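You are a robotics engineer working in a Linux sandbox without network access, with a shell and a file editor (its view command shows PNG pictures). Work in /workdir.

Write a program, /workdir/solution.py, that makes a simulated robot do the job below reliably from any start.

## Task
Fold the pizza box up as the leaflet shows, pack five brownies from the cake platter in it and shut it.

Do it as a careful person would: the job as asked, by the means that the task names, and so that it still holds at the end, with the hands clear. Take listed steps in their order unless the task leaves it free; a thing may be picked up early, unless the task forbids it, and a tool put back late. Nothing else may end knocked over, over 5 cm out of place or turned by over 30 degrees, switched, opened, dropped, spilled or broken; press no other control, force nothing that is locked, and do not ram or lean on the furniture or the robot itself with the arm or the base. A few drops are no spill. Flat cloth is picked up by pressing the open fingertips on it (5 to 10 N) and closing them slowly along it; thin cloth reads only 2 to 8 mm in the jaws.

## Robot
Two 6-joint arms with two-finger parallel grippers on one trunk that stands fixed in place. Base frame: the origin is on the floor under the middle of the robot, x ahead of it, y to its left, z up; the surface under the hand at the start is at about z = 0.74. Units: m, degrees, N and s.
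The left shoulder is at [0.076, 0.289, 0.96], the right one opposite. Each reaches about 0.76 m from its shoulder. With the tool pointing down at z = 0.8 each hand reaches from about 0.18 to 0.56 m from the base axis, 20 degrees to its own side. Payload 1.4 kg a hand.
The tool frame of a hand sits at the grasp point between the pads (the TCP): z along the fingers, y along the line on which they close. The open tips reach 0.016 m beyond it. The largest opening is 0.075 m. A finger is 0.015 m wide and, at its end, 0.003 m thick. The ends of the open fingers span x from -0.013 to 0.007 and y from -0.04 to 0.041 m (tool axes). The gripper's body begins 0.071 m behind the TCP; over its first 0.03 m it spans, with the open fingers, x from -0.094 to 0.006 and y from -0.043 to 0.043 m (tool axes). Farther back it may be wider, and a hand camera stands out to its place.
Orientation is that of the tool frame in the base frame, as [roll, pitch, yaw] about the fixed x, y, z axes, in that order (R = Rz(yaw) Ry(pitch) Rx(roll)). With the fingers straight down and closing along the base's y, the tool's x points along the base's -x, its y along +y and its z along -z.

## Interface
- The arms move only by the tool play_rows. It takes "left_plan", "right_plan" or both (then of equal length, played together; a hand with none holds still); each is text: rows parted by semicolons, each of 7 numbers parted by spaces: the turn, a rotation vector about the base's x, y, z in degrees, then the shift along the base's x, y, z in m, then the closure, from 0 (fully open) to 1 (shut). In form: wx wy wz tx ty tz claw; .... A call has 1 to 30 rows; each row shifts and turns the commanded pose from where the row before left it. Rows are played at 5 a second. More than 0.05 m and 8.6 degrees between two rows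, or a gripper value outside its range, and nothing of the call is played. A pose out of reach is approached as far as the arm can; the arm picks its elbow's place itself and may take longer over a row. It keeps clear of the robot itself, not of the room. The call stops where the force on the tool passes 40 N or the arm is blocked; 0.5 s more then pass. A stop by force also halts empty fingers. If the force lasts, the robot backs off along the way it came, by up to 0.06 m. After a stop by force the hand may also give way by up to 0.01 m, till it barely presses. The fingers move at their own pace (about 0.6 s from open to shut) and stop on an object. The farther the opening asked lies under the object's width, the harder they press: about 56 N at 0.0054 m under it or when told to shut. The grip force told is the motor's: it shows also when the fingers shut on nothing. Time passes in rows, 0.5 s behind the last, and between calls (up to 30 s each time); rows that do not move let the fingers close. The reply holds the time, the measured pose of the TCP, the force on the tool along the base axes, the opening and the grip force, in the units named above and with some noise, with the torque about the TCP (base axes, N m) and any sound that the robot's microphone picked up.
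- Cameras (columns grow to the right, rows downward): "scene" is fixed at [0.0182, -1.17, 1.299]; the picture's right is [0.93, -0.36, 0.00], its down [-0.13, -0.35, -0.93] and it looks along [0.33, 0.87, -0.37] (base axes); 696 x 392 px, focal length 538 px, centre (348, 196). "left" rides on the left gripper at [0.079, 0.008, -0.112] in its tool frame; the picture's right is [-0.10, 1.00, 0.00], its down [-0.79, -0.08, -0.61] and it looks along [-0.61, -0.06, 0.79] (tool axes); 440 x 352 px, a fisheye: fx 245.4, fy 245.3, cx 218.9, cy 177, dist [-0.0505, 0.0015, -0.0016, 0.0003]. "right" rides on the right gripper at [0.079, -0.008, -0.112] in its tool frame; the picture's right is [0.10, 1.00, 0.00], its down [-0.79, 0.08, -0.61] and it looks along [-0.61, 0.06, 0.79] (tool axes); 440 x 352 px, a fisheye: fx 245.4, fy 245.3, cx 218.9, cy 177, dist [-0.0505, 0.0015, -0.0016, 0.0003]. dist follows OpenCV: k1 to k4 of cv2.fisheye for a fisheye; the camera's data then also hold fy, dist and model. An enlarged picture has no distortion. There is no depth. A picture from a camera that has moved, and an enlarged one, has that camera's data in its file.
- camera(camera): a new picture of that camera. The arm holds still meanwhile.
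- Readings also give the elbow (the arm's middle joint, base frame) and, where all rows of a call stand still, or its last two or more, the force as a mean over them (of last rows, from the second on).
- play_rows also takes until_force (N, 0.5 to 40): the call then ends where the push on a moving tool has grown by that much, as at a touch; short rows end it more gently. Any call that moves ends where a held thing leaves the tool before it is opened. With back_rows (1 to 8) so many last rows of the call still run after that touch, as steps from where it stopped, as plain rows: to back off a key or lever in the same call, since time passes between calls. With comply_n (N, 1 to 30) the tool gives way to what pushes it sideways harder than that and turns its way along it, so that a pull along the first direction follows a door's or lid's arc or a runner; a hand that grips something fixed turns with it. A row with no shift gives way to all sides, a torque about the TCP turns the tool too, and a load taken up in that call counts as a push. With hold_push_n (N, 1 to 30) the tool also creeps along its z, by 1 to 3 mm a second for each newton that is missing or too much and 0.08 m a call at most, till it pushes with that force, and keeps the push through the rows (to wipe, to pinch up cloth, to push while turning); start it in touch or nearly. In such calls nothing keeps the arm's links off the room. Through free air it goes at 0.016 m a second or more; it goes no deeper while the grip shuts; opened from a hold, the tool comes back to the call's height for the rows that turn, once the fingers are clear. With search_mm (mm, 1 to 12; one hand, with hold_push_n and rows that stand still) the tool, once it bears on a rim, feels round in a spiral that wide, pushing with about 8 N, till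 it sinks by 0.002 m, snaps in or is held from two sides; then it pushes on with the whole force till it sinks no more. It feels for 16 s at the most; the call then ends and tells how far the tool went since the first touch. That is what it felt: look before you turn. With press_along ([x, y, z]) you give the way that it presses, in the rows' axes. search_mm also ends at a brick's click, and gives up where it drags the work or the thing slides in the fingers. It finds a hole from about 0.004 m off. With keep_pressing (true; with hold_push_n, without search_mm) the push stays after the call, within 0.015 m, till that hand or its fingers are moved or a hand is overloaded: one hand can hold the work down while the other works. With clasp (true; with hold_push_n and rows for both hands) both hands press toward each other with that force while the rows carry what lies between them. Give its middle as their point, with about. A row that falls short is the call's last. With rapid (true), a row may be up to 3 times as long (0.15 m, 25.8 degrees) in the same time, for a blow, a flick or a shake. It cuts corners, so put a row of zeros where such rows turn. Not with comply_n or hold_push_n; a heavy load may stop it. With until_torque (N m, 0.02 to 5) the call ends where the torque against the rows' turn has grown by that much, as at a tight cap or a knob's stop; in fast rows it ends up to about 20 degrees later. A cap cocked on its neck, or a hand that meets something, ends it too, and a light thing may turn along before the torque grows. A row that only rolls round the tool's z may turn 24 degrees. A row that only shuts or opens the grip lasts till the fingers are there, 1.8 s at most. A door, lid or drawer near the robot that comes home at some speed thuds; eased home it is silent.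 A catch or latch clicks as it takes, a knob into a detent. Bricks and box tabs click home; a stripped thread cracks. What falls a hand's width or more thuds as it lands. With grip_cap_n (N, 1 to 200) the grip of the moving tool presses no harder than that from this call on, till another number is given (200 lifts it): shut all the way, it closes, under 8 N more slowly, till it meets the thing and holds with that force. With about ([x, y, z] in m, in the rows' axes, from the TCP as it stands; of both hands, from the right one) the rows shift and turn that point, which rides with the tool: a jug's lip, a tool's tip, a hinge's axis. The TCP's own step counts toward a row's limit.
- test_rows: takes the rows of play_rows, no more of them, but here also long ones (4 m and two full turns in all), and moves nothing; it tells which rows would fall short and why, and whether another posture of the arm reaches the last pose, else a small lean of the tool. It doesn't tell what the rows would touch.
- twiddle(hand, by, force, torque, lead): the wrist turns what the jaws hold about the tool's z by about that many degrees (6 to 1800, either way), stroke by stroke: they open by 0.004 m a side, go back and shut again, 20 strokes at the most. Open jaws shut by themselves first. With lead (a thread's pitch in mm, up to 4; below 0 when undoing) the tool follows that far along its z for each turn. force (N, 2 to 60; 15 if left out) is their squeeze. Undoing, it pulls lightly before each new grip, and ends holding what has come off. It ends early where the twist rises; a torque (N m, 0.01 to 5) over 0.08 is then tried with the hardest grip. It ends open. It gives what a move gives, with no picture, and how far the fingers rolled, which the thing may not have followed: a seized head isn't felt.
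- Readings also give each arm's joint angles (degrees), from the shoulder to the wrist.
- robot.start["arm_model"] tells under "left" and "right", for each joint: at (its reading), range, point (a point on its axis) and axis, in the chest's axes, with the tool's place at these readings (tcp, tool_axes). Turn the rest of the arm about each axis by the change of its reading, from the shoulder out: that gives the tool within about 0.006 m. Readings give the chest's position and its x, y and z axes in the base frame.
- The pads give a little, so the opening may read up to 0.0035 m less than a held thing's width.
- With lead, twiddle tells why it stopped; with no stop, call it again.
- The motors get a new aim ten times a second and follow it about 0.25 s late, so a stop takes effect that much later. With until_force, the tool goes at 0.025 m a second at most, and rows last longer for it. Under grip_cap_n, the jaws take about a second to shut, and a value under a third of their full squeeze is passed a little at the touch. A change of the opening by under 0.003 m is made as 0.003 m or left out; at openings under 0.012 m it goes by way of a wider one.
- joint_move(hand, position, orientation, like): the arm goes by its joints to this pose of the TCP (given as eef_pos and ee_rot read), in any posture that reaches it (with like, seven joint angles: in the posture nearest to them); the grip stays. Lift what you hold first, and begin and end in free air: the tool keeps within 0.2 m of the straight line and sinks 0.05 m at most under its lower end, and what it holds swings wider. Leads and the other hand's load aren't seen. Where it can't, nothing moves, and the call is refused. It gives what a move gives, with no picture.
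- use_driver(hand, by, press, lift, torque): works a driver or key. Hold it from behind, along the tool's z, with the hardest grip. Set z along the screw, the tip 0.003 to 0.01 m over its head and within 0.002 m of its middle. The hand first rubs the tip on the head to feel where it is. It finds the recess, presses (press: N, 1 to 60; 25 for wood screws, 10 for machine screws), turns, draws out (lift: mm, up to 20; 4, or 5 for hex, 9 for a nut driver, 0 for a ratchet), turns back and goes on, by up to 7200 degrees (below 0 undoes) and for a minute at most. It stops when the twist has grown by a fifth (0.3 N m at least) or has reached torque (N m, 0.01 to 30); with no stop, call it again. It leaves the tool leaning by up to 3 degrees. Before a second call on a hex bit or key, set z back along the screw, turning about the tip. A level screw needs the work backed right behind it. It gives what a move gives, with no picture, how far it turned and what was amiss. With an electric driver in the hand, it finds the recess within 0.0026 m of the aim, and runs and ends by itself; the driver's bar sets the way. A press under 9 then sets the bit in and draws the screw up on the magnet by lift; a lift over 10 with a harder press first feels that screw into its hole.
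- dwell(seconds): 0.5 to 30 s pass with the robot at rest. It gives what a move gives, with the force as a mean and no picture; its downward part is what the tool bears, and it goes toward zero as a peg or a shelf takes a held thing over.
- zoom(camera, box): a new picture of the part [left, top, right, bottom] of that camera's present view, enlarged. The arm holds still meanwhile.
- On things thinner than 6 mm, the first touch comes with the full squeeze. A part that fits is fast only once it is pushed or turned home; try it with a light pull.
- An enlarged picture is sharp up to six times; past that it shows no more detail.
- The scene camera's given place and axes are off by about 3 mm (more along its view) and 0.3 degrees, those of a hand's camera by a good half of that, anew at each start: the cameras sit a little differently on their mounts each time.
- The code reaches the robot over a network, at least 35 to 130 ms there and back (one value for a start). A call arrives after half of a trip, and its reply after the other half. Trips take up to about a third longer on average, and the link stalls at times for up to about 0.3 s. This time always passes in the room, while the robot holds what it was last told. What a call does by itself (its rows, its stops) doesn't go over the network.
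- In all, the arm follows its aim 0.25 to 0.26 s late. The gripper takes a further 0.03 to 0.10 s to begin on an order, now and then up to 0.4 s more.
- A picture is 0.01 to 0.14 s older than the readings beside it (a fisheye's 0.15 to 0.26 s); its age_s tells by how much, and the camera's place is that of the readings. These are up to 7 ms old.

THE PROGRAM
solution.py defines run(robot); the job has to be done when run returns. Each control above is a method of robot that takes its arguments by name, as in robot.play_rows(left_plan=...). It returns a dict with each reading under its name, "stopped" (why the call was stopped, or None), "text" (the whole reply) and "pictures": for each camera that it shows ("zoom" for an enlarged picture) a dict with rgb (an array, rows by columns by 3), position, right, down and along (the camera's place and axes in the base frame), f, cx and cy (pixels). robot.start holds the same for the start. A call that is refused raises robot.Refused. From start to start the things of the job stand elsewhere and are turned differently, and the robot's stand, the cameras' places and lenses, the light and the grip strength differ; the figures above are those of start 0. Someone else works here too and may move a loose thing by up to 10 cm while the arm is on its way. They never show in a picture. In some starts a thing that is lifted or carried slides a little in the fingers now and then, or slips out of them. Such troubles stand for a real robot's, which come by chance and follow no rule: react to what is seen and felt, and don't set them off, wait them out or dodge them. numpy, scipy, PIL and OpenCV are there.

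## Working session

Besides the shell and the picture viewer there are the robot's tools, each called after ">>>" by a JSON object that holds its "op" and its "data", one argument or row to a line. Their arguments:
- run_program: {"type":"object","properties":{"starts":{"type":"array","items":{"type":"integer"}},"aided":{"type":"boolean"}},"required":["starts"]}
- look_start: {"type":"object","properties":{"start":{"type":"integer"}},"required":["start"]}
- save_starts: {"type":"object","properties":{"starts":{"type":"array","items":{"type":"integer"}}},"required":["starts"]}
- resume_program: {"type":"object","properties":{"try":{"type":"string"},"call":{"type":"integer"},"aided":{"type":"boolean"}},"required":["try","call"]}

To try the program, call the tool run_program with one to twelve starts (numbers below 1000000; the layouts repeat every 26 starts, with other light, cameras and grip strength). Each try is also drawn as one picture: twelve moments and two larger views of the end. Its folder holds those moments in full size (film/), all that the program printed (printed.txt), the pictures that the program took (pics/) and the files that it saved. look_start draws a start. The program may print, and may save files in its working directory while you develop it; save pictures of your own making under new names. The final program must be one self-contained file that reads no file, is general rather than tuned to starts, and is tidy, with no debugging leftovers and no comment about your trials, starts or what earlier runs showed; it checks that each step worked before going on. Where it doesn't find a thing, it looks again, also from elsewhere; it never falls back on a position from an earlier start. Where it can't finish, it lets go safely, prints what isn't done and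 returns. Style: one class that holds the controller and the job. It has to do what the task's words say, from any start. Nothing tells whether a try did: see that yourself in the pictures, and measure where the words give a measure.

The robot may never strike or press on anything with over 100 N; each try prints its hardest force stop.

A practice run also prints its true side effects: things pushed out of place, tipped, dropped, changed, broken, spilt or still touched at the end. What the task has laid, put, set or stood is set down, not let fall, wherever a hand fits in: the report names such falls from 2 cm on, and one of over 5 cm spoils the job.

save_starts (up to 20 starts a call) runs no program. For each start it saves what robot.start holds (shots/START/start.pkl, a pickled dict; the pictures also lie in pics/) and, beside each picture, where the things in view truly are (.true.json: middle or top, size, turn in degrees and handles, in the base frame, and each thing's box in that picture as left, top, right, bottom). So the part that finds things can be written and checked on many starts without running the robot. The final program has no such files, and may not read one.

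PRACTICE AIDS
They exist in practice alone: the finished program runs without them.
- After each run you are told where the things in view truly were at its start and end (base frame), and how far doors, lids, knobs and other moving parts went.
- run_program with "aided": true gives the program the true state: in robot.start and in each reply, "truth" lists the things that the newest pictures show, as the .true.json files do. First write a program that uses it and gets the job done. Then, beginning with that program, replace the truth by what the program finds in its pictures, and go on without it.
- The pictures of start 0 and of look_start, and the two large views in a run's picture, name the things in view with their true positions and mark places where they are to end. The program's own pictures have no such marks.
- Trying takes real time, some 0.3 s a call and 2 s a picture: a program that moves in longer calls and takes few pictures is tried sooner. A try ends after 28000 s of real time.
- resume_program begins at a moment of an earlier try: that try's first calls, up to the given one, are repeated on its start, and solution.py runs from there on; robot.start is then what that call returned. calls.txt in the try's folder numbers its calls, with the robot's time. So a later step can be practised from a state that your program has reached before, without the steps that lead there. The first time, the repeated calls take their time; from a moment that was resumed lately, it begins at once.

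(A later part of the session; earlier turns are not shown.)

>>> {"op": "run_program", "data": {
  "starts": [0,1,3,4,6,9,13,15,20,22,24,25],
  "aided": true
}}

```text
start 0: the program ran to its end; ended at 128 s after 82 calls; force stops 1, the hardest at 40 N; side effects: none; picture: runs/029_start0/film.png
truly, at the start (base frame, m): pizza box middle [0.428, -0.04, 0.741], turned -177.0 degrees; brownie middle [0.615, -0.2, 0.757], turned -87.0 degrees; pizza box inside top [0.428, -0.041, 0.743], turned -177.0 degrees; brownie middle [0.616, -0.122, 0.757], turned -88.0 degrees; brownie middle [0.614, 0.033, 0.757], turned -92.0 degrees; brownie middle [0.616, 0.11, 0.757], turned -87.0 degrees; brownie middle [0.615, -0.045, 0.757], turned -91.0 degrees; pizza box right front ear middle [0.299, 0.081, 0.741], turned to -0.0 degrees (shut 90.0, open 0.0); pizza box right back ear middle [0.313, -0.173, 0.741], turned to 0.0 degrees (shut 90.0, open 0.0); pizza box right lid wing middle [0.33, -0.298, 0.741], turned to 0.0 degrees (shut 90.0, open 0.0); pizza box back wall middle [0.435, -0.167, 0.741], turned to -0.0 degrees (shut 90.0, open 0.0); pizza box front wall middle [0.421, 0.088, 0.741], turned to -0.0 degrees (shut 90.0, open 0.0); pizza box wall top middle [0.42, 0.116, 0.741], turned to -0.0 degrees (shut 90.0, open 0.0); pizza box inner wall middle [0.418, 0.145, 0.741], turned to 0.0 degrees (shut 90.0, open 0.0); pizza box lid middle [0.441, -0.289, 0.741], turned to 0.0 degrees (shut 90.0, open 0.0); pizza box right side middle [0.306, -0.046, 0.741], turned to 0.0 degrees (shut 90.0, open 0.0)
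truly, at the end (base frame, m): pizza box middle [0.36, 0.05, 0.742], turned -177.0 degrees; brownie middle [0.615, -0.2, 0.757], turned -87.0 degrees; pizza box inside top [0.361, 0.048, 0.743], turned -177.0 degrees; brownie middle [0.616, -0.122, 0.757], turned -88.0 degrees; brownie middle [0.614, 0.033, 0.757], turned -92.0 degrees; brownie middle [0.616, 0.11, 0.757], turned -87.0 degrees; brownie middle [0.615, -0.045, 0.757], turned -91.0 degrees; pizza box left side middle [0.465, 0.055, 0.766], turned to 72.3 degrees (shut 90.0, open 0.0); pizza box left front ear middle [0.458, 0.183, 0.766], turned to -1.1 degrees (shut 90.0, open 0.0); pizza box front wall middle [0.354, 0.177, 0.742], turned to 0.1 degrees (shut 90.0, open 0.0); pizza box left back ear middle [0.472, -0.071, 0.766], turned to -1.1 degrees (shut 90.0, open 0.0); pizza box wall top middle [0.352, 0.206, 0.742], turned to 0.1 degrees (shut 90.0, open 0.0); pizza box inner wall middle [0.351, 0.234, 0.742], turned to -0.0 degrees (shut 90.0, open 0.0); pizza box back wall middle [0.367, -0.077, 0.741], turned to -0.0 degrees (shut 90.0, open 0.0); cake platter middle [0.615, -0.045, 0.743], turned -90.0 degrees; pizza box right side middle [0.238, 0.043, 0.742], turned to 0.1 degrees (shut 90.0, open 0.0)
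truly, parts that move: pizza box right front ear turns from 90 (shut) to 0 (open) degrees: -0 at the start, -0 to -0 on the way, 0 at the end; pizza box right back ear turns from 90 (shut) to 0 (open) degrees: 0 at the start, 0 to 0 on the way, 0 at the end; pizza box right lid wing turns from 90 (shut) to 0 (open) degrees: 0 at the start, 0 to 0 on the way, 0 at the end; pizza box back wall turns from 90 (shut) to 0 (open) degrees: -0 at the start, -0 to -0 on the way, -0 at the end; pizza box front wall turns from 90 (shut) to 0 (open) degrees: -0 at the start, -0 to 0.2 on the way, 0.1 at the end; pizza box wall top turns from 90 (shut) to 0 (open) degrees: -0 at the start, -0 to 0.1 on the way, 0.1 at the end; pizza box inner wall turns from 90 (shut) to 0 (open) degrees: 0 at the start, 0 to 0 on the way, -0 at the end; pizza box lid turns from 90 (shut) to 0 (open) degrees: 0 at the start, 0 to 0 on the way, 0 at the end
MARK survey #18 t23 
MARK slid #32 t42 
MARK far #82 t128 fS=72
MARK end #82 t128 fS=72

start 1: the program ran to its end; ended at 120 s after 82 calls; force stops 1, the hardest at 40 N; side effects: none; picture: runs/029_start1/film.png
truly, at the start (base frame, m): pizza box middle [0.325, -0.022, 0.741], turned 175.0 degrees; brownie middle [0.565, 0.005, 0.757], turned -91.0 degrees; pizza box inside top [0.325, -0.024, 0.743], turned 175.0 degrees; brownie middle [0.564, 0.083, 0.757], turned -92.0 degrees; brownie middle [0.566, -0.072, 0.757], turned -88.0 degrees; brownie middle [0.566, 0.16, 0.757], turned -87.0 degrees; brownie middle [0.565, -0.15, 0.757], turned -87.0 degrees; pizza box inner wall middle [0.341, 0.162, 0.741], turned to 0.0 degrees (shut 90.0, open 0.0); pizza box wall top middle [0.338, 0.133, 0.741],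 turned to -0.0 degrees (shut 90.0, open 0.0); pizza box front wall middle [0.336, 0.105, 0.741], turned to -0.0 degrees (shut 90.0, open 0.0); pizza box left front ear middle [0.457, 0.094, 0.741], turned to -0.0 degrees (shut 90.0, open 0.0); pizza box right front ear middle [0.214, 0.115, 0.741], turned to -0.0 degrees (shut 90.0, open 0.0); pizza box back wall middle [0.314, -0.149, 0.741], turned to -0.0 degrees (shut 90.0, open 0.0); pizza box lid middle [0.304, -0.27, 0.741], turned to 0.0 degrees (shut 90.0, open 0.0); pizza box right back ear middle [0.193, -0.138, 0.741], turned to 0.0 degrees (shut 90.0, open 0.0); pizza box left back ear middle [0.436, -0.159, 0.741], turned to 0.0 degrees (shut 90.0, open 0.0)
truly, at the end (base frame, m): pizza box middle [0.326, 0.042, 0.742], turned -179.0 degrees; brownie middle [0.565, 0.005, 0.757], turned -91.0 degrees; pizza box inside top [0.326, 0.04, 0.743], turned -179.0 degrees; brownie middle [0.564, 0.083, 0.757], turned -92.0 degrees; brownie middle [0.566, -0.072, 0.757], turned -88.0 degrees; brownie middle [0.566, 0.16, 0.757], turned -87.0 degrees; brownie middle [0.565, -0.15, 0.757], turned -87.0 degrees; pizza box left side middle [0.43, 0.044, 0.766], turned to 72.3 degrees (shut 90.0, open 0.0); pizza box left front ear middle [0.428, 0.171, 0.766], turned to 0.0 degrees (shut 90.0, open 0.0); pizza box left back ear middle [0.432, -0.083, 0.766], turned to 0.0 degrees (shut 90.0, open 0.0); cake platter middle [0.565, 0.005, 0.743], turned -90.0 degrees; pizza box front wall middle [0.324, 0.169, 0.742], turned to 0.1 degrees (shut 90.0, open 0.0); pizza box back wall middle [0.328, -0.085, 0.742], turned to 0.0 degrees (shut 90.0, open 0.0); pizza box wall top middle [0.323, 0.198, 0.742], turned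 to 0.1 degrees (shut 90.0, open 0.0); pizza box inner wall middle [0.323, 0.226, 0.742], turned to -0.0 degrees (shut 90.0, open 0.0); pizza box right side middle [0.203, 0.04, 0.742], turned to 0.1 degrees (shut 90.0, open 0.0)
truly, parts that move: pizza box inner wall turns from 90 (shut) to 0 (open) degrees: 0 at the start, 0 to 0 on the way, -0 at the end; pizza box wall top turns from 90 (shut) to 0 (open) degrees: -0 at the start, -0 to 0.1 on the way, 0.1 at the end; pizza box front wall turns from 90 (shut) to 0 (open) degrees: -0 at the start, -0 to 0.3 on the way, 0.1 at the end; pizza box left front ear turns from 90 (shut) to 0 (open) degrees: -0 at the start, -0 to -0 on the way, 0 at the end; pizza box right front ear turns from 90 (shut) to 0 (open) degrees: -0 at the start, -0 to -0 on the way, 0 at the end; pizza box back wall turns from 90 (shut) to 0 (open) degrees: -0 at the start, -0 to 0.1 on the way, 0 at the end; pizza box lid turns from 90 (shut) to 0 (open) degrees: 0 at the start, 0 to 0 on the way, 0 at the end; pizza box right back ear turns from 90 (shut) to 0 (open) degrees: 0 at the start, 0 to 0 on the way, 0 at the end
MARK survey #16 t21 
MARK slid #30 t38 
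MARK far #82 t120 fS=72
MARK end #82 t120 fS=72

start 3: the program ran to its end; ended at 151 s after 97 calls; force stops 0; side effects: none; picture: runs/029_start3/film.png
truly, at the start (base frame, m): pizza box middle [0.379, -0.087, 0.741], turned 165.0 degrees; brownie middle [0.616, 0.11, 0.757], turned -87.0 degrees; pizza box inside top [0.379, -0.089, 0.743], turned 165.0 degrees; brownie middle [0.615, -0.2, 0.757], turned -87.0 degrees; brownie middle [0.615, -0.045, 0.757], turned -91.0 degrees; brownie middle [0.614, 0.033, 0.757], turned -92.0 degrees; brownie middle [0.616, -0.122, 0.757], turned -88.0 degrees; pizza box back wall middle [0.346, -0.21, 0.741], turned to -0.0 degrees (shut 90.0, open 0.0); pizza box right front ear middle [0.295, 0.068, 0.741], turned to -0.0 degrees (shut 90.0, open 0.0); pizza box lid middle [0.314, -0.328, 0.741], turned to -0.0 degrees (shut 90.0, open 0.0); pizza box right back ear middle [0.228, -0.177, 0.741], turned to 0.0 degrees (shut 90.0, open 0.0); pizza box inner wall middle [0.428, 0.091, 0.741], turned to 0.0 degrees (shut 90.0, open 0.0); pizza box wall top middle [0.42, 0.064, 0.741], turned to -0.0 degrees (shut 90.0, open 0.0); pizza box front wall middle [0.413, 0.036, 0.741], turned to -0.0 degrees (shut 90.0, open 0.0); pizza box left back ear middle [0.464, -0.242, 0.741], turned to 0.0 degrees (shut 90.0, open 0.0); pizza box right lid wing middle [0.205, -0.302, 0.741], turned to 0.0 degrees (shut 90.0, open 0.0)
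truly, at the end (base frame, m): pizza box middle [0.344, 0.046, 0.742], turned -177.0 degrees; brownie middle [0.616, 0.11, 0.757], turned -87.0 degrees; pizza box inside top [0.344, 0.044, 0.743], turned -177.0 degrees; brownie middle [0.615, -0.2, 0.757], turned -87.0 degrees; brownie middle [0.615, -0.045, 0.757], turned -91.0 degrees; brownie middle [0.614, 0.033, 0.757], turned -92.0 degrees; brownie middle [0.616, -0.122, 0.757], turned -88.0 degrees; pizza box left side middle [0.448, 0.051, 0.766], turned to 73.4 degrees (shut 90.0, open 0.0); pizza box left back ear middle [0.455, -0.075, 0.766], turned to -0.7 degrees (shut 90.0, open 0.0); pizza box left front ear middle [0.441, 0.179, 0.766], turned to -0.7 degrees (shut 90.0, open 0.0); pizza box back wall middle [0.351, -0.081, 0.741], turned to -0.0 degrees (shut 90.0, open 0.0); pizza box front wall middle [0.337, 0.173, 0.742], turned to 0.0 degrees (shut 90.0, open 0.0); pizza box wall top middle [0.335, 0.202, 0.742], turned to 0.0 degrees (shut 90.0, open 0.0); cake platter middle [0.615, -0.045, 0.743], turned -90.0 degrees; pizza box inner wall middle [0.334, 0.23, 0.742], turned to 0.1 degrees (shut 90.0, open 0.0); pizza box right side middle [0.222, 0.039, 0.742], turned to 0.1 degrees (shut 90.0, open 0.0)
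truly, parts that move: pizza box back wall turns from 90 (shut) to 0 (open) degrees: -0 at the start, -0 to 0.1 on the way, -0 at the end; pizza box right front ear turns from 90 (shut) to 0 (open) degrees: -0 at the start, -0 to 0.1 on the way, 0 at the end; pizza box lid turns from 90 (shut) to 0 (open) degrees: -0 at the start, -0 to -0 on the way, 0 at the end; pizza box right back ear turns from 90 (shut) to 0 (open) degrees: 0 at the start, 0 to 0 on the way, 0 at the end; pizza box inner wall turns from 90 (shut) to 0 (open) degrees: 0 at the start, 0 to 0.1 on the way, 0.1 at the end; pizza box wall top turns from 90 (shut) to 0 (open) degrees: -0 at the start, -0.1 to 0.1 on the way, 0 at the end; pizza box front wall turns from 90 (shut) to 0 (open) degrees: -0 at the start, -0.1 to 0.2 on the way, 0 at the end; pizza box left back ear turns from 90 (shut) to 0 (open) degrees: 0 at the start, -2.7 to 0 on the way, -0.7 at the end
MARK survey #16 t22 
MARK slid #37 t51 
MARK far #97 t151 fS=73
MARK end #97 t151 fS=73

start 4: the program ran to its end; ended at 149 s after 98 calls; force stops 1, the hardest at 40 N; side effects: none; picture: runs/029_start4/film.png
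truly, at the start (base frame, m): pizza box middle [0.474, 0.182, 0.741], turned 177.0 degrees; brownie middle [0.665, -0.1, 0.757], turned -87.0 degrees; pizza box inside top [0.474, 0.181, 0.743], turned 177.0 degrees; brownie middle [0.666, -0.022, 0.757], turned -88.0 degrees; brownie middle [0.665, 0.055, 0.757], turned -91.0 degrees; brownie middle [0.664, 0.133, 0.757], turned -92.0 degrees; brownie middle [0.666, 0.21, 0.757], turned -87.0 degrees; pizza box right side middle [0.352, 0.188, 0.741], turned to 0.0 degrees (shut 90.0, open 0.0); pizza box right back ear middle [0.346, 0.062, 0.741], turned to 0.0 degrees (shut 90.0, open 0.0); pizza box right front ear middle [0.359, 0.316, 0.741], turned to -0.0 degrees (shut 90.0, open 0.0); pizza box back wall middle [0.468, 0.055, 0.741], turned to -0.0 degrees (shut 90.0, open 0.0); pizza box front wall middle [0.48, 0.309, 0.741], turned to -0.0 degrees (shut 90.0, open 0.0); pizza box right lid wing middle [0.35, -0.065, 0.741], turned to 0.0 degrees (shut 90.0, open 0.0); pizza box wall top middle [0.482, 0.338, 0.741], turned to -0.0 degrees (shut 90.0, open 0.0); pizza box inner wall middle [0.483, 0.367, 0.741], turned to 0.0 degrees (shut 90.0, open 0.0); pizza box lid flap middle [0.456, -0.184, 0.741], turned to 0.0 degrees (shut 90.0, open 0.0)
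truly, at the end (base frame, m): pizza box middle [0.35, 0.059, 0.741], turned -174.0 degrees; brownie middle [0.665, -0.1, 0.757], turned -87.0 degrees; pizza box inside top [0.35, 0.057, 0.743], turned -174.0 degrees; brownie middle [0.666, -0.022, 0.757], turned -88.0 degrees; brownie middle [0.665, 0.055, 0.757], turned -91.0 degrees; brownie middle [0.664, 0.133, 0.757], turned -92.0 degrees; brownie middle [0.666, 0.21, 0.757], turned -87.0 degrees; pizza box left side middle [0.454, 0.07, 0.766], turned to 71.5 degrees (shut 90.0, open 0.0); pizza box left front ear middle [0.441, 0.197, 0.766], turned to -1.1 degrees (shut 90.0, open 0.0); pizza box front wall middle [0.336, 0.185, 0.742], turned to 0.1 degrees (shut 90.0, open 0.0); pizza box left back ear middle [0.468, -0.056, 0.765], turned to -1.1 degrees (shut 90.0, open 0.0); pizza box wall top middle [0.333, 0.214, 0.742], turned to 0.1 degrees (shut 90.0, open 0.0); pizza box inner wall middle [0.33, 0.242, 0.742], turned to -0.0 degrees (shut 90.0, open 0.0); pizza box back wall middle [0.364, -0.068, 0.742], turned to 0.0 degrees (shut 90.0, open 0.0); pizza box right side middle [0.228, 0.046, 0.742], turned to 0.0 degrees (shut 90.0, open 0.0); cake platter middle [0.665, 0.055, 0.743], turned -90.0 degrees
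truly, parts that move: pizza box right side turns from 90 (shut) to 0 (open) degrees: 0 at the start, 0 to 0 on the way, 0 at the end; pizza box right back ear turns from 90 (shut) to 0 (open) degrees: 0 at the start, 0 to 0 on the way, 0 at the end; pizza box right front ear turns from 90 (shut) to 0 (open) degrees: -0 at the start, -0 to -0 on the way, -0 at the end; pizza box back wall turns from 90 (shut) to 0 (open) degrees: -0 at the start, -0 to -0 on the way, 0 at the end; pizza box front wall turns from 90 (shut) to 0 (open) degrees: -0 at the start, -0 to 0.3 on the way, 0.1 at the end; pizza box right lid wing turns from 90 (shut) to 0 (open) degrees: 0 at the start, 0 to 0 on the way, 0 at the end; pizza box wall top turns from 90 (shut) to 0 (open) degrees: -0 at the start, -0 to 0.1 on the way, 0.1 at the end; pizza box inner wall turns from 90 (shut) to 0 (open) degrees: 0 at the start, 0 to 0 on the way, -0 at the end
MARK survey #16 t20 
MARK slid #37 t47 
MARK far #98 t149 fS=72
MARK end #98 t149 fS=72

start 6: the program ran to its end; ended at 132 s after 88 calls; force stops 1, the hardest at 40 N; side effects: none; picture: runs/029_start6/film.png
truly, at the start (base frame, m): pizza box middle [0.28, -0.1, 0.741], turned -169.0 degrees; brownie middle [0.515, -0.095, 0.757], turned -91.0 degrees; pizza box inside top [0.28, -0.102, 0.743], turned -169.0 degrees; brownie middle [0.514, -0.017, 0.757], turned -92.0 degrees; brownie middle [0.516, 0.06, 0.757], turned -87.0 degrees; brownie middle [0.515, -0.25, 0.757], turned -87.0 degrees; brownie middle [0.516, -0.172, 0.757], turned -88.0 degrees; pizza box back wall middle [0.305, -0.225, 0.741], turned to -0.0 degrees (shut 90.0, open 0.0); pizza box lid middle [0.329, -0.344, 0.741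], turned to 0.0 degrees (shut 90.0, open 0.0); pizza box right back ear middle [0.185, -0.248, 0.741], turned to 0.0 degrees (shut 90.0, open 0.0); pizza box right lid wing middle [0.219, -0.37, 0.741], turned to 0.0 degrees (shut 90.0, open 0.0); pizza box left back ear middle [0.424, -0.2, 0.741], turned to 0.0 degrees (shut 90.0, open 0.0); pizza box left lid wing middle [0.439, -0.326, 0.741], turned to 0.0 degrees (shut 90.0, open 0.0); pizza box right side middle [0.16, -0.124, 0.741], turned to 0.0 degrees (shut 90.0, open 0.0); pizza box left side middle [0.4, -0.076, 0.741], turned to 0.0 degrees (shut 90.0, open 0.0); pizza box lid flap middle [0.351, -0.46, 0.741], turned to 0.0 degrees (shut 90.0, open 0.0)
truly, at the end (base frame, m): pizza box middle [0.29, 0.048, 0.742], turned -179.0 degrees; brownie middle [0.515, -0.095, 0.757], turned -91.0 degrees; pizza box inside top [0.29, 0.046, 0.743], turned -179.0 degrees; brownie middle [0.514, -0.017, 0.757], turned -92.0 degrees; brownie middle [0.516, 0.06, 0.757], turned -87.0 degrees; brownie middle [0.515, -0.25, 0.757], turned -87.0 degrees; brownie middle [0.516, -0.172, 0.757], turned -88.0 degrees; pizza box left side middle [0.394, 0.05, 0.766], turned to 73.5 degrees (shut 90.0, open 0.0); pizza box left back ear middle [0.396, -0.077, 0.766], turned to -0.6 degrees (shut 90.0, open 0.0); pizza box left front ear middle [0.391, 0.177, 0.766], turned to -0.6 degrees (shut 90.0, open 0.0); pizza box front wall middle [0.287, 0.175, 0.742], turned to 0.1 degrees (shut 90.0, open 0.0); pizza box back wall middle [0.292, -0.079, 0.741], turned to -0.0 degrees (shut 90.0, open 0.0); pizza box wall top middle [0.287, 0.204, 0.742], turned to 0.1 degrees (shut 90.0, open 0.0); cake platter middle [0.515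, -0.095, 0.743], turned -90.0 degrees; pizza box inner wall middle [0.286, 0.232, 0.742], turned to 0.0 degrees (shut 90.0, open 0.0); pizza box right side middle [0.168, 0.046, 0.742], turned to 0.1 degrees (shut 90.0, open 0.0)
truly, parts that move: pizza box back wall turns from 90 (shut) to 0 (open) degrees: -0 at the start, -0 to 0.1 on the way, -0 at the end; pizza box lid turns from 90 (shut) to 0 (open) degrees: 0 at the start, 0 to 0 on the way, 0 at the end; pizza box right back ear turns from 90 (shut) to 0 (open) degrees: 0 at the start, 0 to 0 on the way, 0 at the end; pizza box right lid wing turns from 90 (shut) to 0 (open) degrees: 0 at the start, 0 to 0 on the way, 0 at the end; pizza box left back ear turns from 90 (shut) to 0 (open) degrees: 0 at the start, -1.2 to 0 on the way, -0.6 at the end; pizza box left lid wing turns from 90 (shut) to 0 (open) degrees: 0 at the start, 0 to 0 on the way, 0 at the end; pizza box right side turns from 90 (shut) to 0 (open) degrees: 0 at the start, 0 to 0.1 on the way, 0.1 at the end; pizza box left side turns from 90 (shut) to 0 (open) degrees: 0 at the start, 0 to 135.3 on the way, 73.5 at the end
MARK survey #16 t21 
MARK slid #37 t48 
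MARK far #88 t132 fS=74
MARK end #88 t132 fS=74

start 9: the program ran to its end; ended at 115 s after 77 calls; force stops 0; side effects: none; picture: runs/029_start9/film.png
truly, at the start (base frame, m): pizza box middle [0.357, 0.06, 0.741], turned -178.0 degrees; brownie middle [0.565, 0.055, 0.757], turned -91.0 degrees; pizza box inside top [0.357, 0.059, 0.743], turned -178.0 degrees; brownie middle [0.564, 0.133, 0.757], turned -92.0 degrees; brownie middle [0.565, -0.1, 0.757], turned -87.0 degrees; brownie middle [0.566, -0.022, 0.757], turned -88.0 degrees; brownie middle [0.566, 0.21, 0.757], turned -87.0 degrees; pizza box right back ear middle [0.24, -0.071, 0.741], turned to 0.0 degrees (shut 90.0, open 0.0); pizza box back wall middle [0.362, -0.067, 0.741], turned to -0.0 degrees (shut 90.0, open 0.0); pizza box right side middle [0.235, 0.055, 0.741], turned to 0.0 degrees (shut 90.0, open 0.0); pizza box right lid wing middle [0.255, -0.197, 0.741], turned to 0.0 degrees (shut 90.0, open 0.0); pizza box right front ear middle [0.23, 0.183, 0.741], turned to -0.0 degrees (shut 90.0, open 0.0); pizza box front wall middle [0.352, 0.187, 0.741], turned to -0.0 degrees (shut 90.0, open 0.0); pizza box wall top middle [0.351, 0.216, 0.741], turned to -0.0 degrees (shut 90.0, open 0.0); pizza box lid middle [0.367, -0.189, 0.741], turned to 0.0 degrees (shut 90.0, open 0.0); pizza box inner wall middle [0.349, 0.245, 0.741], turned to 0.0 degrees (shut 90.0, open 0.0)
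truly, at the end (base frame, m): pizza box middle [0.341, 0.056, 0.742], turned -179.0 degrees; brownie middle [0.565, 0.055, 0.757], turned -91.0 degrees; pizza box inside top [0.341, 0.054, 0.743], turned -179.0 degrees; brownie middle [0.564, 0.133, 0.757], turned -92.0 degrees; brownie middle [0.565, -0.1, 0.757], turned -87.0 degrees; brownie middle [0.566, -0.022, 0.757], turned -88.0 degrees; brownie middle [0.566, 0.21, 0.757], turned -87.0 degrees; pizza box left side middle [0.444, 0.058, 0.766], turned to 73.8 degrees (shut 90.0, open 0.0); pizza box left front ear middle [0.443, 0.185, 0.766], turned to -1.1 degrees (shut 90.0, open 0.0); pizza box left back ear middle [0.447, -0.069, 0.766], turned to -1.1 degrees (shut 90.0, open 0.0); cake platter middle [0.565, 0.055, 0.743], turned -90.0 degrees; pizza box front wall middle [0.338, 0.183, 0.742], turned to 0.1 degrees (shut 90.0, open 0.0); pizza box back wall middle [0.343, -0.071, 0.741], turned to -0.0 degrees (shut 90.0, open 0.0); pizza box wall top middle [0.338, 0.212, 0.742], turned to 0.0 degrees (shut 90.0, open 0.0); pizza box inner wall middle [0.337, 0.24, 0.742], turned to -0.0 degrees (shut 90.0, open 0.0); pizza box right side middle [0.218, 0.054, 0.742], turned to 0.0 degrees (shut 90.0, open 0.0)
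truly, parts that move: pizza box right back ear turns from 90 (shut) to 0 (open) degrees: 0 at the start, 0 to 0 on the way, 0 at the end; pizza box back wall turns from 90 (shut) to 0 (open) degrees: -0 at the start, -0 to -0 on the way, -0 at the end; pizza box right side turns from 90 (shut) to 0 (open) degrees: 0 at the start, 0 to 0 on the way, 0 at the end; pizza box right lid wing turns from 90 (shut) to 0 (open) degrees: 0 at the start, 0 to 0 on the way, 0 at the end; pizza box right front ear turns from 90 (shut) to 0 (open) degrees: -0 at the start, -0 to -0 on the way, 0 at the end; pizza box front wall turns from 90 (shut) to 0 (open) degrees: -0 at the start, -0 to 0.1 on the way, 0.1 at the end; pizza box wall top turns from 90 (shut) to 0 (open) degrees: -0 at the start, -0 to 0.1 on the way, 0 at the end; pizza box lid turns from 90 (shut) to 0 (open) degrees: 0 at the start, 0 to 0 on the way, 0 at the end
MARK survey #18 t22 
MARK slid #25 t31 
MARK far #77 t115 fS=74
MARK end #77 t115 fS=74

start 13: the program ran to its end; ended at 144 s after 89 calls; force stops 0; side effects: none; picture: runs/029_start13/film.png
truly, at the start (base frame, m): pizza box middle [0.476, -0.11, 0.741], turned 174.0 degrees; brownie middle [0.716, -0.172, 0.757], turned -88.0 degrees; pizza box inside top [0.475, -0.112, 0.743], turned 174.0 degrees; brownie middle [0.714, -0.017, 0.757], turned -92.0 degrees; brownie middle [0.715, -0.25, 0.757], turned -87.0 degrees; brownie middle [0.716, 0.06, 0.757], turned -87.0 degrees; brownie middle [0.715, -0.095, 0.757], turned -91.0 degrees; pizza box right back ear middle [0.342, -0.224, 0.741], turned to 0.0 degrees (shut 90.0, open 0.0); pizza box right side middle [0.354, -0.098, 0.741], turned to 0.0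 degrees (shut 90.0, open 0.0); pizza box right lid wing middle [0.339, -0.351, 0.741], turned to 0.0 degrees (shut 90.0, open 0.0); pizza box back wall middle [0.463, -0.237, 0.741], turned to -0.0 degrees (shut 90.0, open 0.0); pizza box right front ear middle [0.367, 0.029, 0.741], turned to -0.0 degrees (shut 90.0, open 0.0); pizza box lid middle [0.451, -0.358, 0.741], turned to 0.0 degrees (shut 90.0, open 0.0); pizza box inner wall middle [0.494, 0.074, 0.741], turned to 0.0 degrees (shut 90.0, open 0.0); pizza box wall top middle [0.491, 0.045, 0.741], turned to -0.0 degrees (shut 90.0, open 0.0); pizza box front wall middle [0.488, 0.017, 0.741], turned to -0.0 degrees (shut 90.0, open 0.0)
truly, at the end (base frame, m): pizza box middle [0.394, 0.051, 0.742], turned -176.0 degrees; brownie middle [0.716, -0.172, 0.757], turned -88.0 degrees; pizza box inside top [0.395, 0.049, 0.743], turned -176.0 degrees; brownie middle [0.714, -0.017, 0.757], turned -92.0 degrees; brownie middle [0.715, -0.25, 0.757], turned -87.0 degrees; brownie middle [0.716, 0.06, 0.757], turned -87.0 degrees; brownie middle [0.715, -0.095, 0.757], turned -91.0 degrees; pizza box left side middle [0.516, 0.06, 0.747], turned to 11.2 degrees (shut 90.0, open 0.0); pizza box left front ear middle [0.506, 0.187, 0.746], turned to 0.0 degrees (shut 90.0, open 0.0); pizza box front wall middle [0.385, 0.178, 0.742], turned to 0.4 degrees (shut 90.0, open 0.0); pizza box wall top middle [0.383, 0.207, 0.742], turned to 0.1 degrees (shut 90.0, open 0.0); pizza box left back ear middle [0.525, -0.066, 0.746], turned to 0.0 degrees (shut 90.0, open 0.0); pizza box inner wall middle [0.381, 0.235, 0.742], turned to 0.1 degrees (shut 90.0, open 0.0); pizza box back wall middle [0.404, -0.076, 0.741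], turned to -0.0 degrees (shut 90.0, open 0.0); pizza box right side middle [0.273, 0.042, 0.741], turned to -0.0 degrees (shut 90.0, open 0.0); pizza box right front ear middle [0.263, 0.169, 0.741], turned to -0.0 degrees (shut 90.0, open 0.0)
truly, parts that move: pizza box right back ear turns from 90 (shut) to 0 (open) degrees: 0 at the start, 0 to 0 on the way, 0 at the end; pizza box right side turns from 90 (shut) to 0 (open) degrees: 0 at the start, 0 to 0 on the way, -0 at the end; pizza box right lid wing turns from 90 (shut) to 0 (open) degrees: 0 at the start, 0 to 0 on the way, 0 at the end; pizza box back wall turns from 90 (shut) to 0 (open) degrees: -0 at the start, -0 to -0 on the way, -0 at the end; pizza box right front ear turns from 90 (shut) to 0 (open) degrees: -0 at the start, -0 to -0 on the way, -0 at the end; pizza box lid turns from 90 (shut) to 0 (open) degrees: 0 at the start, 0 to 0 on the way, 0 at the end; pizza box inner wall turns from 90 (shut) to 0 (open) degrees: 0 at the start, 0 to 0.1 on the way, 0.1 at the end; pizza box wall top turns from 90 (shut) to 0 (open) degrees: -0 at the start, -0.1 to 0.1 on the way, 0.1 at the end
MARK survey #16 t20 
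MARK slid #30 t42 
GIVEUP the far side does not stay up
MARK end #89 t144 fS=11

start 15: the program ran to its end; ended at 151 s after 101 calls; force stops 0; side effects: none; picture: runs/029_start15/film.png
truly, at the start (base frame, m): pizza box middle [0.395, 0.103, 0.741], turned 157.0 degrees; brownie middle [0.615, 0.005, 0.757], turned -91.0 degrees; pizza box inside top [0.394, 0.101, 0.743], turned 157.0 degrees; brownie middle [0.616, 0.16, 0.757], turned -87.0 degrees; brownie middle [0.614, 0.083, 0.757], turned -92.0 degrees; brownie middle [0.616, -0.072, 0.757], turned -88.0 degrees; brownie middle [0.615, -0.15, 0.757], turned -87.0 degrees; pizza box right side middle [0.282, 0.15, 0.741], turned to 0.0 degrees (shut 90.0, open 0.0); pizza box right front ear middle [0.331, 0.268, 0.741], turned to -0.0 degrees (shut 90.0, open 0.0); pizza box right back ear middle [0.233, 0.033, 0.741], turned to 0.0 degrees (shut 90.0, open 0.0); pizza box front wall middle [0.443, 0.221, 0.741], turned to -0.0 degrees (shut 90.0, open 0.0); pizza box back wall middle [0.346, -0.015, 0.741], turned to -0.0 degrees (shut 90.0, open 0.0); pizza box wall top middle [0.454, 0.247, 0.741], turned to -0.0 degrees (shut 90.0, open 0.0); pizza box inner wall middle [0.465, 0.274, 0.741], turned to 0.0 degrees (shut 90.0, open 0.0); pizza box lid flap middle [0.254, -0.236, 0.741], turned to 0.0 degrees (shut 90.0, open 0.0); pizza box left side middle [0.508, 0.056, 0.741], turned to 0.0 degrees (shut 90.0, open 0.0)
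truly, at the end (base frame, m): pizza box middle [0.364, 0.05, 0.742], turned -179.0 degrees; brownie middle [0.615, 0.005, 0.757], turned -91.0 degrees; pizza box inside top [0.364, 0.048, 0.743], turned -179.0 degrees; brownie middle [0.616, 0.16, 0.757], turned -87.0 degrees; brownie middle [0.614, 0.083, 0.757], turned -92.0 degrees; brownie middle [0.616, -0.072, 0.757], turned -88.0 degrees; brownie middle [0.615, -0.15, 0.757], turned -87.0 degrees; pizza box left side middle [0.466, 0.052, 0.766], turned to 76.4 degrees (shut 90.0, open 0.0); pizza box left front ear middle [0.464, 0.18, 0.766], turned to -1.0 degrees (shut 90.0, open 0.0); pizza box front wall middle [0.361, 0.177, 0.742], turned to 0.1 degrees (shut 90.0, open 0.0); pizza box left back ear middle [0.47, -0.074, 0.766], turned to -1.0 degrees (shut 90.0, open 0.0); pizza box wall top middle [0.36, 0.206, 0.742], turned to 0.1 degrees (shut 90.0, open 0.0); pizza box inner wall middle [0.359, 0.234, 0.742], turned to -0.0 degrees (shut 90.0, open 0.0); pizza box back wall middle [0.367, -0.077, 0.741], turned to -0.0 degrees (shut 90.0, open 0.0); cake platter middle [0.615, 0.005, 0.743], turned -90.0 degrees; pizza box right side middle [0.242, 0.047, 0.742], turned to 0.1 degrees (shut 90.0, open 0.0)
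truly, parts that move: pizza box right side turns from 90 (shut) to 0 (open) degrees: 0 at the start, 0 to 0.1 on the way, 0.1 at the end; pizza box right front ear turns from 90 (shut) to 0 (open) degrees: -0 at the start, -0 to -0 on the way, 0 at the end; pizza box right back ear turns from 90 (shut) to 0 (open) degrees: 0 at the start, 0 to 0 on the way, 0 at the end; pizza box front wall turns from 90 (shut) to 0 (open) degrees: -0 at the start, -0 to 0.3 on the way, 0.1 at the end; pizza box back wall turns from 90 (shut) to 0 (open) degrees: -0 at the start, -0 to -0 on the way, -0 at the end; pizza box wall top turns from 90 (shut) to 0 (open) degrees: -0 at the start, -0 to 0.1 on the way, 0.1 at the end; pizza box inner wall turns from 90 (shut) to 0 (open) degrees: 0 at the start, 0 to 0 on the way, -0 at the end; pizza box lid flap turns from 90 (shut) to 0 (open) degrees: 0 at the start, 0 to 0 on the way, 0 at the end
MARK survey #18 t22 
MARK slid #40 t49 
MARK far #101 t151 fS=76
MARK end #101 t151 fS=76

start 20: the program ran to its end; ended at 150 s after 100 calls; force stops 1, the hardest at 40 N; side effects: none; picture: runs/029_start20/film.png
truly, at the start (base frame, m): pizza box middle [0.376, 0.053, 0.741], turned -179.0 degrees; brownie middle [0.615, -0.15, 0.757], turned -87.0 degrees; pizza box inside top [0.376, 0.051, 0.743], turned -179.0 degrees; brownie middle [0.616, 0.16, 0.757], turned -87.0 degrees; brownie middle [0.616, -0.072, 0.757], turned -88.0 degrees; brownie middle [0.614, 0.083, 0.757], turned -92.0 degrees; brownie middle [0.615, 0.005, 0.757], turned -91.0 degrees; pizza box right front ear middle [0.251, 0.178, 0.741], turned to -0.0 degrees (shut 90.0, open 0.0); pizza box front wall middle [0.373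, 0.18, 0.741], turned to -0.0 degrees (shut 90.0, open 0.0); pizza box wall top middle [0.373, 0.209, 0.741], turned to -0.0 degrees (shut 90.0, open 0.0); pizza box right side middle [0.254, 0.05, 0.741], turned to 0.0 degrees (shut 90.0, open 0.0); pizza box inner wall middle [0.372, 0.237, 0.741], turned to 0.0 degrees (shut 90.0, open 0.0); pizza box lid flap middle [0.382, -0.314, 0.741], turned to 0.0 degrees (shut 90.0, open 0.0); pizza box left front ear middle [0.495, 0.182, 0.741], turned to -0.0 degrees (shut 90.0, open 0.0); pizza box left side middle [0.498, 0.055, 0.741], turned to 0.0 degrees (shut 90.0, open 0.0); pizza box right back ear middle [0.256, -0.076, 0.741], turned to 0.0 degrees (shut 90.0, open 0.0)
truly, at the end (base frame, m): pizza box middle [0.347, 0.047, 0.741], turned -176.0 degrees; brownie middle [0.615, -0.15, 0.757], turned -87.0 degrees; pizza box inside top [0.347, 0.045, 0.743], turned -176.0 degrees; brownie middle [0.616, 0.16, 0.757], turned -87.0 degrees; brownie middle [0.616, -0.072, 0.757], turned -88.0 degrees; brownie middle [0.614, 0.083, 0.757], turned -92.0 degrees; brownie middle [0.615, 0.005, 0.757], turned -91.0 degrees; pizza box left side middle [0.451, 0.054, 0.766], turned to 73.8 degrees (shut 90.0, open 0.0); pizza box left front ear middle [0.443, 0.181, 0.766], turned to -1.1 degrees (shut 90.0, open 0.0); pizza box left back ear middle [0.459, -0.073, 0.766], turned to -1.1 degrees (shut 90.0, open 0.0); pizza box front wall middle [0.339, 0.174, 0.742], turned to 0.1 degrees (shut 90.0, open 0.0); pizza box back wall middle [0.355, -0.08, 0.742], turned to 0.0 degrees (shut 90.0, open 0.0); pizza box wall top middle [0.337, 0.203, 0.742], turned to 0.0 degrees (shut 90.0, open 0.0); cake platter middle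 [0.615, 0.005, 0.743], turned -90.0 degrees; pizza box inner wall middle [0.336, 0.231, 0.742], turned to -0.0 degrees (shut 90.0, open 0.0); pizza box right side middle [0.225, 0.039, 0.742], turned to 0.0 degrees (shut 90.0, open 0.0)
truly, parts that move: pizza box right front ear turns from 90 (shut) to 0 (open) degrees: -0 at the start, -0 to 0.1 on the way, 0.1 at the end; pizza box front wall turns from 90 (shut) to 0 (open) degrees: -0 at the start, -0 to 0.4 on the way, 0.1 at the end; pizza box wall top turns from 90 (shut) to 0 (open) degrees: -0 at the start, -0 to 0.1 on the way, 0 at the end; pizza box right side turns from 90 (shut) to 0 (open) degrees: 0 at the start, 0 to 0 on the way, 0 at the end; pizza box inner wall turns from 90 (shut) to 0 (open) degrees: 0 at the start, 0 to 0 on the way, -0 at the end; pizza box lid flap turns from 90 (shut) to 0 (open) degrees: 0 at the start, 0 to 0 on the way, 0 at the end; pizza box left front ear turns from 90 (shut) to 0 (open) degrees: -0 at the start, -1.1 to -0 on the way, -1.1 at the end; pizza box left side turns from 90 (shut) to 0 (open) degrees: 0 at the start, 0 to 133.3 on the way, 73.8 at the end
MARK survey #23 t27 
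MARK slid #37 t42 
GIVEUP the far side does not stay up
MARK end #100 t150 fS=74

start 22: the program ran to its end; ended at 56 s after 47 calls; force stops 0; side effects: none; picture: runs/029_start22/film.png
truly, at the start (base frame, m): pizza box middle [0.32, 0.05, 0.741], turned 170.0 degrees; brownie middle [0.516, 0.11, 0.757], turned -87.0 degrees; pizza box inside top [0.32, 0.048, 0.743], turned 170.0 degrees; brownie middle [0.516, -0.122, 0.757], turned -88.0 degrees; brownie middle [0.515, -0.2, 0.757], turned -87.0 degrees; brownie middle [0.515, -0.045, 0.757], turned -91.0 degrees; brownie middle [0.514, 0.033, 0.757], turned -92.0 degrees; pizza box right side middle [0.199, 0.07, 0.741], turned to 0.0 degrees (shut 90.0, open 0.0); pizza box right front ear middle [0.221, 0.196, 0.741], turned to -0.0 degrees (shut 90.0, open 0.0); pizza box front wall middle [0.341, 0.175, 0.741], turned to -0.0 degrees (shut 90.0, open 0.0); pizza box wall top middle [0.346, 0.204, 0.741], turned to -0.0 degrees (shut 90.0, open 0.0); pizza box lid flap middle [0.258, -0.312, 0.741], turned to 0.0 degrees (shut 90.0, open 0.0); pizza box inner wall middle [0.351, 0.231, 0.741], turned to 0.0 degrees (shut 90.0, open 0.0); pizza box right back ear middle [0.178, -0.055, 0.741], turned to 0.0 degrees (shut 90.0, open 0.0); pizza box back wall middle [0.298, -0.076, 0.741], turned to -0.0 degrees (shut 90.0, open 0.0); pizza box left side middle [0.44, 0.029, 0.741], turned to 0.0 degrees (shut 90.0, open 0.0)
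truly, at the end (base frame, m): pizza box middle [0.311, 0.058, 0.742], turned 177.0 degrees; brownie middle [0.516, 0.11, 0.757], turned -87.0 degrees; pizza box inside top [0.311, 0.056, 0.743], turned 177.0 degrees; brownie middle [0.516, -0.122, 0.757], turned -88.0 degrees; brownie middle [0.515, -0.2, 0.757], turned -87.0 degrees; brownie middle [0.515, -0.045, 0.757], turned -91.0 degrees; brownie middle [0.514, 0.033, 0.757], turned -92.0 degrees; pizza box front wall middle [0.318, 0.185, 0.742], turned to -0.0 degrees (shut 90.0, open 0.0); pizza box wall top middle [0.319, 0.214, 0.742], turned to 0.1 degrees (shut 90.0, open 0.0); pizza box lid middle [0.297, -0.191, 0.741], turned to 0.0 degrees (shut 90.0, open 0.0); pizza box inner wall middle [0.321, 0.242, 0.742], turned to -0.0 degrees (shut 90.0, open 0.0); pizza box left lid wing middle [0.409, -0.201, 0.742], turned to 0.0 degrees (shut 90.0, open 0.0); pizza box left front ear middle [0.44, 0.178, 0.742], turned to 0.0 degrees (shut 90.0, open 0.0); pizza box back wall middle [0.304, -0.07, 0.742], turned to -0.0 degrees (shut 90.0, open 0.0); pizza box lid flap middle [0.291, -0.309, 0.742], turned to 0.0 degrees (shut 90.0, open 0.0); pizza box left back ear middle [0.426, -0.076, 0.742], turned to 0.0 degrees (shut 90.0, open 0.0)
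truly, parts that move: pizza box right side turns from 90 (shut) to 0 (open) degrees: 0 at the start, 0 to 0 on the way, 0 at the end; pizza box right front ear turns from 90 (shut) to 0 (open) degrees: -0 at the start, -0 to -0 on the way, 0 at the end; pizza box front wall turns from 90 (shut) to 0 (open) degrees: -0 at the start, -0 to -0 on the way, -0 at the end; pizza box wall top turns from 90 (shut) to 0 (open) degrees: -0 at the start, -0 to 0.1 on the way, 0.1 at the end; pizza box lid flap turns from 90 (shut) to 0 (open) degrees: 0 at the start, 0 to 0 on the way, 0 at the end; pizza box inner wall turns from 90 (shut) to 0 (open) degrees: 0 at the start, 0 to 0 on the way, -0 at the end; pizza box right back ear turns from 90 (shut) to 0 (open) degrees: 0 at the start, 0 to 0 on the way, 0 at the end; pizza box back wall turns from 90 (shut) to 0 (open) degrees: -0 at the start, -0 to -0 on the way, -0 at the end
MARK survey #18 t22 
GIVEUP the box does not slide into place
MARK end #47 t55

start 24: the program ran to its end; ended at 55 s after 44 calls; force stops 0; side effects: none; picture: runs/029_start24/film.png
truly, at the start (base frame, m): pizza box middle [0.446, -0.017, 0.741], turned 164.0 degrees; brownie middle [0.666, 0.06, 0.757], turned -87.0 degrees; pizza box inside top [0.446, -0.019, 0.743], turned 164.0 degrees; brownie middle [0.666, -0.172, 0.757], turned -88.0 degrees; brownie middle [0.665, -0.095, 0.757], turned -91.0 degrees; brownie middle [0.664, -0.017, 0.757], turned -92.0 degrees; brownie middle [0.665, -0.25, 0.757], turned -87.0 degrees; pizza box right back ear middle [0.294, -0.105, 0.741], turned to 0.0 degrees (shut 90.0, open 0.0); pizza box right lid wing middle [0.268, -0.229, 0.741], turned to 0.0 degrees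 (shut 90.0, open 0.0); pizza box right side middle [0.329, 0.017, 0.741], turned to 0.0 degrees (shut 90.0, open 0.0); pizza box back wall middle [0.411, -0.139, 0.741], turned to -0.0 degrees (shut 90.0, open 0.0); pizza box right front ear middle [0.364, 0.139, 0.741], turned to -0.0 degrees (shut 90.0, open 0.0); pizza box lid middle [0.377, -0.256, 0.741], turned to -0.0 degrees (shut 90.0, open 0.0); pizza box lid flap middle [0.344, -0.369, 0.741], turned to 0.0 degrees (shut 90.0, open 0.0); pizza box front wall middle [0.481, 0.105, 0.741], turned to -0.0 degrees (shut 90.0, open 0.0); pizza box left lid wing middle [0.484, -0.291, 0.741], turned to 0.0 degrees (shut 90.0, open 0.0)
truly, at the end (base frame, m): pizza box middle [0.4, 0.063, 0.742], turned 179.0 degrees; brownie middle [0.666, 0.06, 0.757], turned -87.0 degrees; pizza box inside top [0.4, 0.061, 0.743], turned 179.0 degrees; brownie middle [0.666, -0.172, 0.757], turned -88.0 degrees; brownie middle [0.665, -0.095, 0.757], turned -91.0 degrees; brownie middle [0.664, -0.017, 0.757], turned -92.0 degrees; brownie middle [0.665, -0.25, 0.757], turned -87.0 degrees; pizza box lid middle [0.398, -0.187, 0.741], turned to 0.0 degrees (shut 90.0, open 0.0); pizza box front wall middle [0.402, 0.19, 0.741], turned to 0.0 degrees (shut 90.0, open 0.0); pizza box wall top middle [0.402, 0.219, 0.742], turned to 0.1 degrees (shut 90.0, open 0.0); pizza box right lid wing middle [0.286, -0.189, 0.742], turned to 0.1 degrees (shut 90.0, open 0.0); pizza box inner wall middle [0.402, 0.247, 0.742], turned to 0.0 degrees (shut 90.0, open 0.0); pizza box right front ear middle [0.28, 0.191, 0.742], turned to 0.0 degrees (shut 90.0, open 0.0); pizza box back wall middle [0.399, -0.065, 0.742], turned to -0.0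 degrees (shut 90.0, open 0.0); pizza box lid flap middle [0.397, -0.304, 0.742], turned to 0.0 degrees (shut 90.0, open 0.0); pizza box right back ear middle [0.277, -0.063, 0.742], turned to 0.0 degrees (shut 90.0, open 0.0)
truly, parts that move: pizza box right back ear turns from 90 (shut) to 0 (open) degrees: 0 at the start, 0 to 0 on the way, 0 at the end; pizza box right lid wing turns from 90 (shut) to 0 (open) degrees: 0 at the start, 0 to 0.1 on the way, 0.1 at the end; pizza box right side turns from 90 (shut) to 0 (open) degrees: 0 at the start, 0 to 0 on the way, 0 at the end; pizza box back wall turns from 90 (shut) to 0 (open) degrees: -0 at the start, -0 to -0 on the way, -0 at the end; pizza box right front ear turns from 90 (shut) to 0 (open) degrees: -0 at the start, -0 to -0 on the way, 0 at the end; pizza box lid turns from 90 (shut) to 0 (open) degrees: -0 at the start, -0 to -0 on the way, 0 at the end; pizza box lid flap turns from 90 (shut) to 0 (open) degrees: 0 at the start, 0 to 0 on the way, 0 at the end; pizza box front wall turns from 90 (shut) to 0 (open) degrees: -0 at the start, -0 to -0 on the way, 0 at the end
MARK survey #16 t20 
GIVEUP the box does not slide into place
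MARK end #44 t55

start 25: the program ran to its end; ended at 152 s after 94 calls; force stops 0; side effects: none; picture: runs/029_start25/film.png
truly, at the start (base frame, m): pizza box middle [0.44, -0.189, 0.741], turned -170.0 degrees; brownie middle [0.666, -0.222, 0.757], turned -88.0 degrees; pizza box inside top [0.44, -0.19, 0.743], turned -170.0 degrees; brownie middle [0.665, -0.3, 0.757], turned -87.0 degrees; brownie middle [0.665, -0.145, 0.757], turned -91.0 degrees; brownie middle [0.666, 0.01, 0.757], turned -87.0 degrees; brownie middle [0.664, -0.067, 0.757], turned -92.0 degrees; pizza box right side middle [0.32, -0.211, 0.741], turned to 0.0 degrees (shut 90.0, open 0.0); pizza box right back ear middle [0.343, -0.335, 0.741], turned to 0.0 degrees (shut 90.0, open 0.0); pizza box right front ear middle [0.297, -0.085, 0.741], turned to -0.0 degrees (shut 90.0, open 0.0); pizza box back wall middle [0.463, -0.314, 0.741], turned to -0.0 degrees (shut 90.0, open 0.0); pizza box front wall middle [0.417, -0.063, 0.741], turned to -0.0 degrees (shut 90.0, open 0.0); pizza box right lid wing middle [0.375, -0.457, 0.741], turned to 0.0 degrees (shut 90.0, open 0.0); pizza box wall top middle [0.412, -0.035, 0.741], turned to -0.0 degrees (shut 90.0, open 0.0); pizza box lid middle [0.485, -0.434, 0.741], turned to 0.0 degrees (shut 90.0, open 0.0); pizza box inner wall middle [0.407, -0.007, 0.741], turned to 0.0 degrees (shut 90.0, open 0.0)
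truly, at the end (base frame, m): pizza box middle [0.404, 0.041, 0.742], turned -180.0 degrees; brownie middle [0.666, -0.222, 0.757], turned -88.0 degrees; pizza box inside top [0.405, 0.04, 0.743], turned -180.0 degrees; brownie middle [0.665, -0.3, 0.757], turned -87.0 degrees; brownie middle [0.665, -0.145, 0.757], turned -91.0 degrees; brownie middle [0.666, 0.01, 0.757], turned -87.0 degrees; brownie middle [0.664, -0.067, 0.757], turned -92.0 degrees; pizza box left side middle [0.527, 0.042, 0.742], turned to 0.1 degrees (shut 90.0, open 0.0); pizza box left front ear middle [0.525, 0.17, 0.742], turned to 0.0 degrees (shut 90.0, open 0.0); pizza box front wall middle [0.403, 0.169, 0.742], turned to 0.0 degrees (shut 90.0, open 0.0); pizza box left back ear middle [0.528, -0.084, 0.742], turned to 0.0 degrees (shut 90.0, open 0.0); pizza box wall top middle [0.403, 0.198, 0.742], turned to 0.1 degrees (shut 90.0, open 0.0); pizza box inner wall middle [0.403, 0.226, 0.742], turned to 0.1 degrees (shut 90.0, open 0.0); pizza box back wall middle [0.406, -0.086, 0.742], turned to 0.0 degrees (shut 90.0, open 0.0); pizza box right side middle [0.282, 0.04, 0.742], turned to 0.0 degrees (shut 90.0, open 0.0); pizza box right front ear middle [0.281, 0.168, 0.742], turned to 0.0 degrees (shut 90.0, open 0.0)
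truly, parts that move: pizza box right side turns from 90 (shut) to 0 (open) degrees: 0 at the start, 0 to 0 on the way, 0 at the end; pizza box right back ear turns from 90 (shut) to 0 (open) degrees: 0 at the start, 0 to 0 on the way, 0 at the end; pizza box right front ear turns from 90 (shut) to 0 (open) degrees: -0 at the start, -0 to -0 on the way, 0 at the end; pizza box back wall turns from 90 (shut) to 0 (open) degrees: -0 at the start, -0 to -0 on the way, 0 at the end; pizza box front wall turns from 90 (shut) to 0 (open) degrees: -0 at the start, -0 to -0 on the way, 0 at the end; pizza box right lid wing turns from 90 (shut) to 0 (open) degrees: 0 at the start, 0 to 0 on the way, 0 at the end; pizza box wall top turns from 90 (shut) to 0 (open) degrees: -0 at the start, -0.1 to 0.1 on the way, 0.1 at the end; pizza box lid turns from 90 (shut) to 0 (open) degrees: 0 at the start, 0 to 0 on the way, 0 at the end
MARK survey #17 t23 
MARK slid #32 t48 
GIVEUP the far side does not stay up
MARK end #94 t152
```

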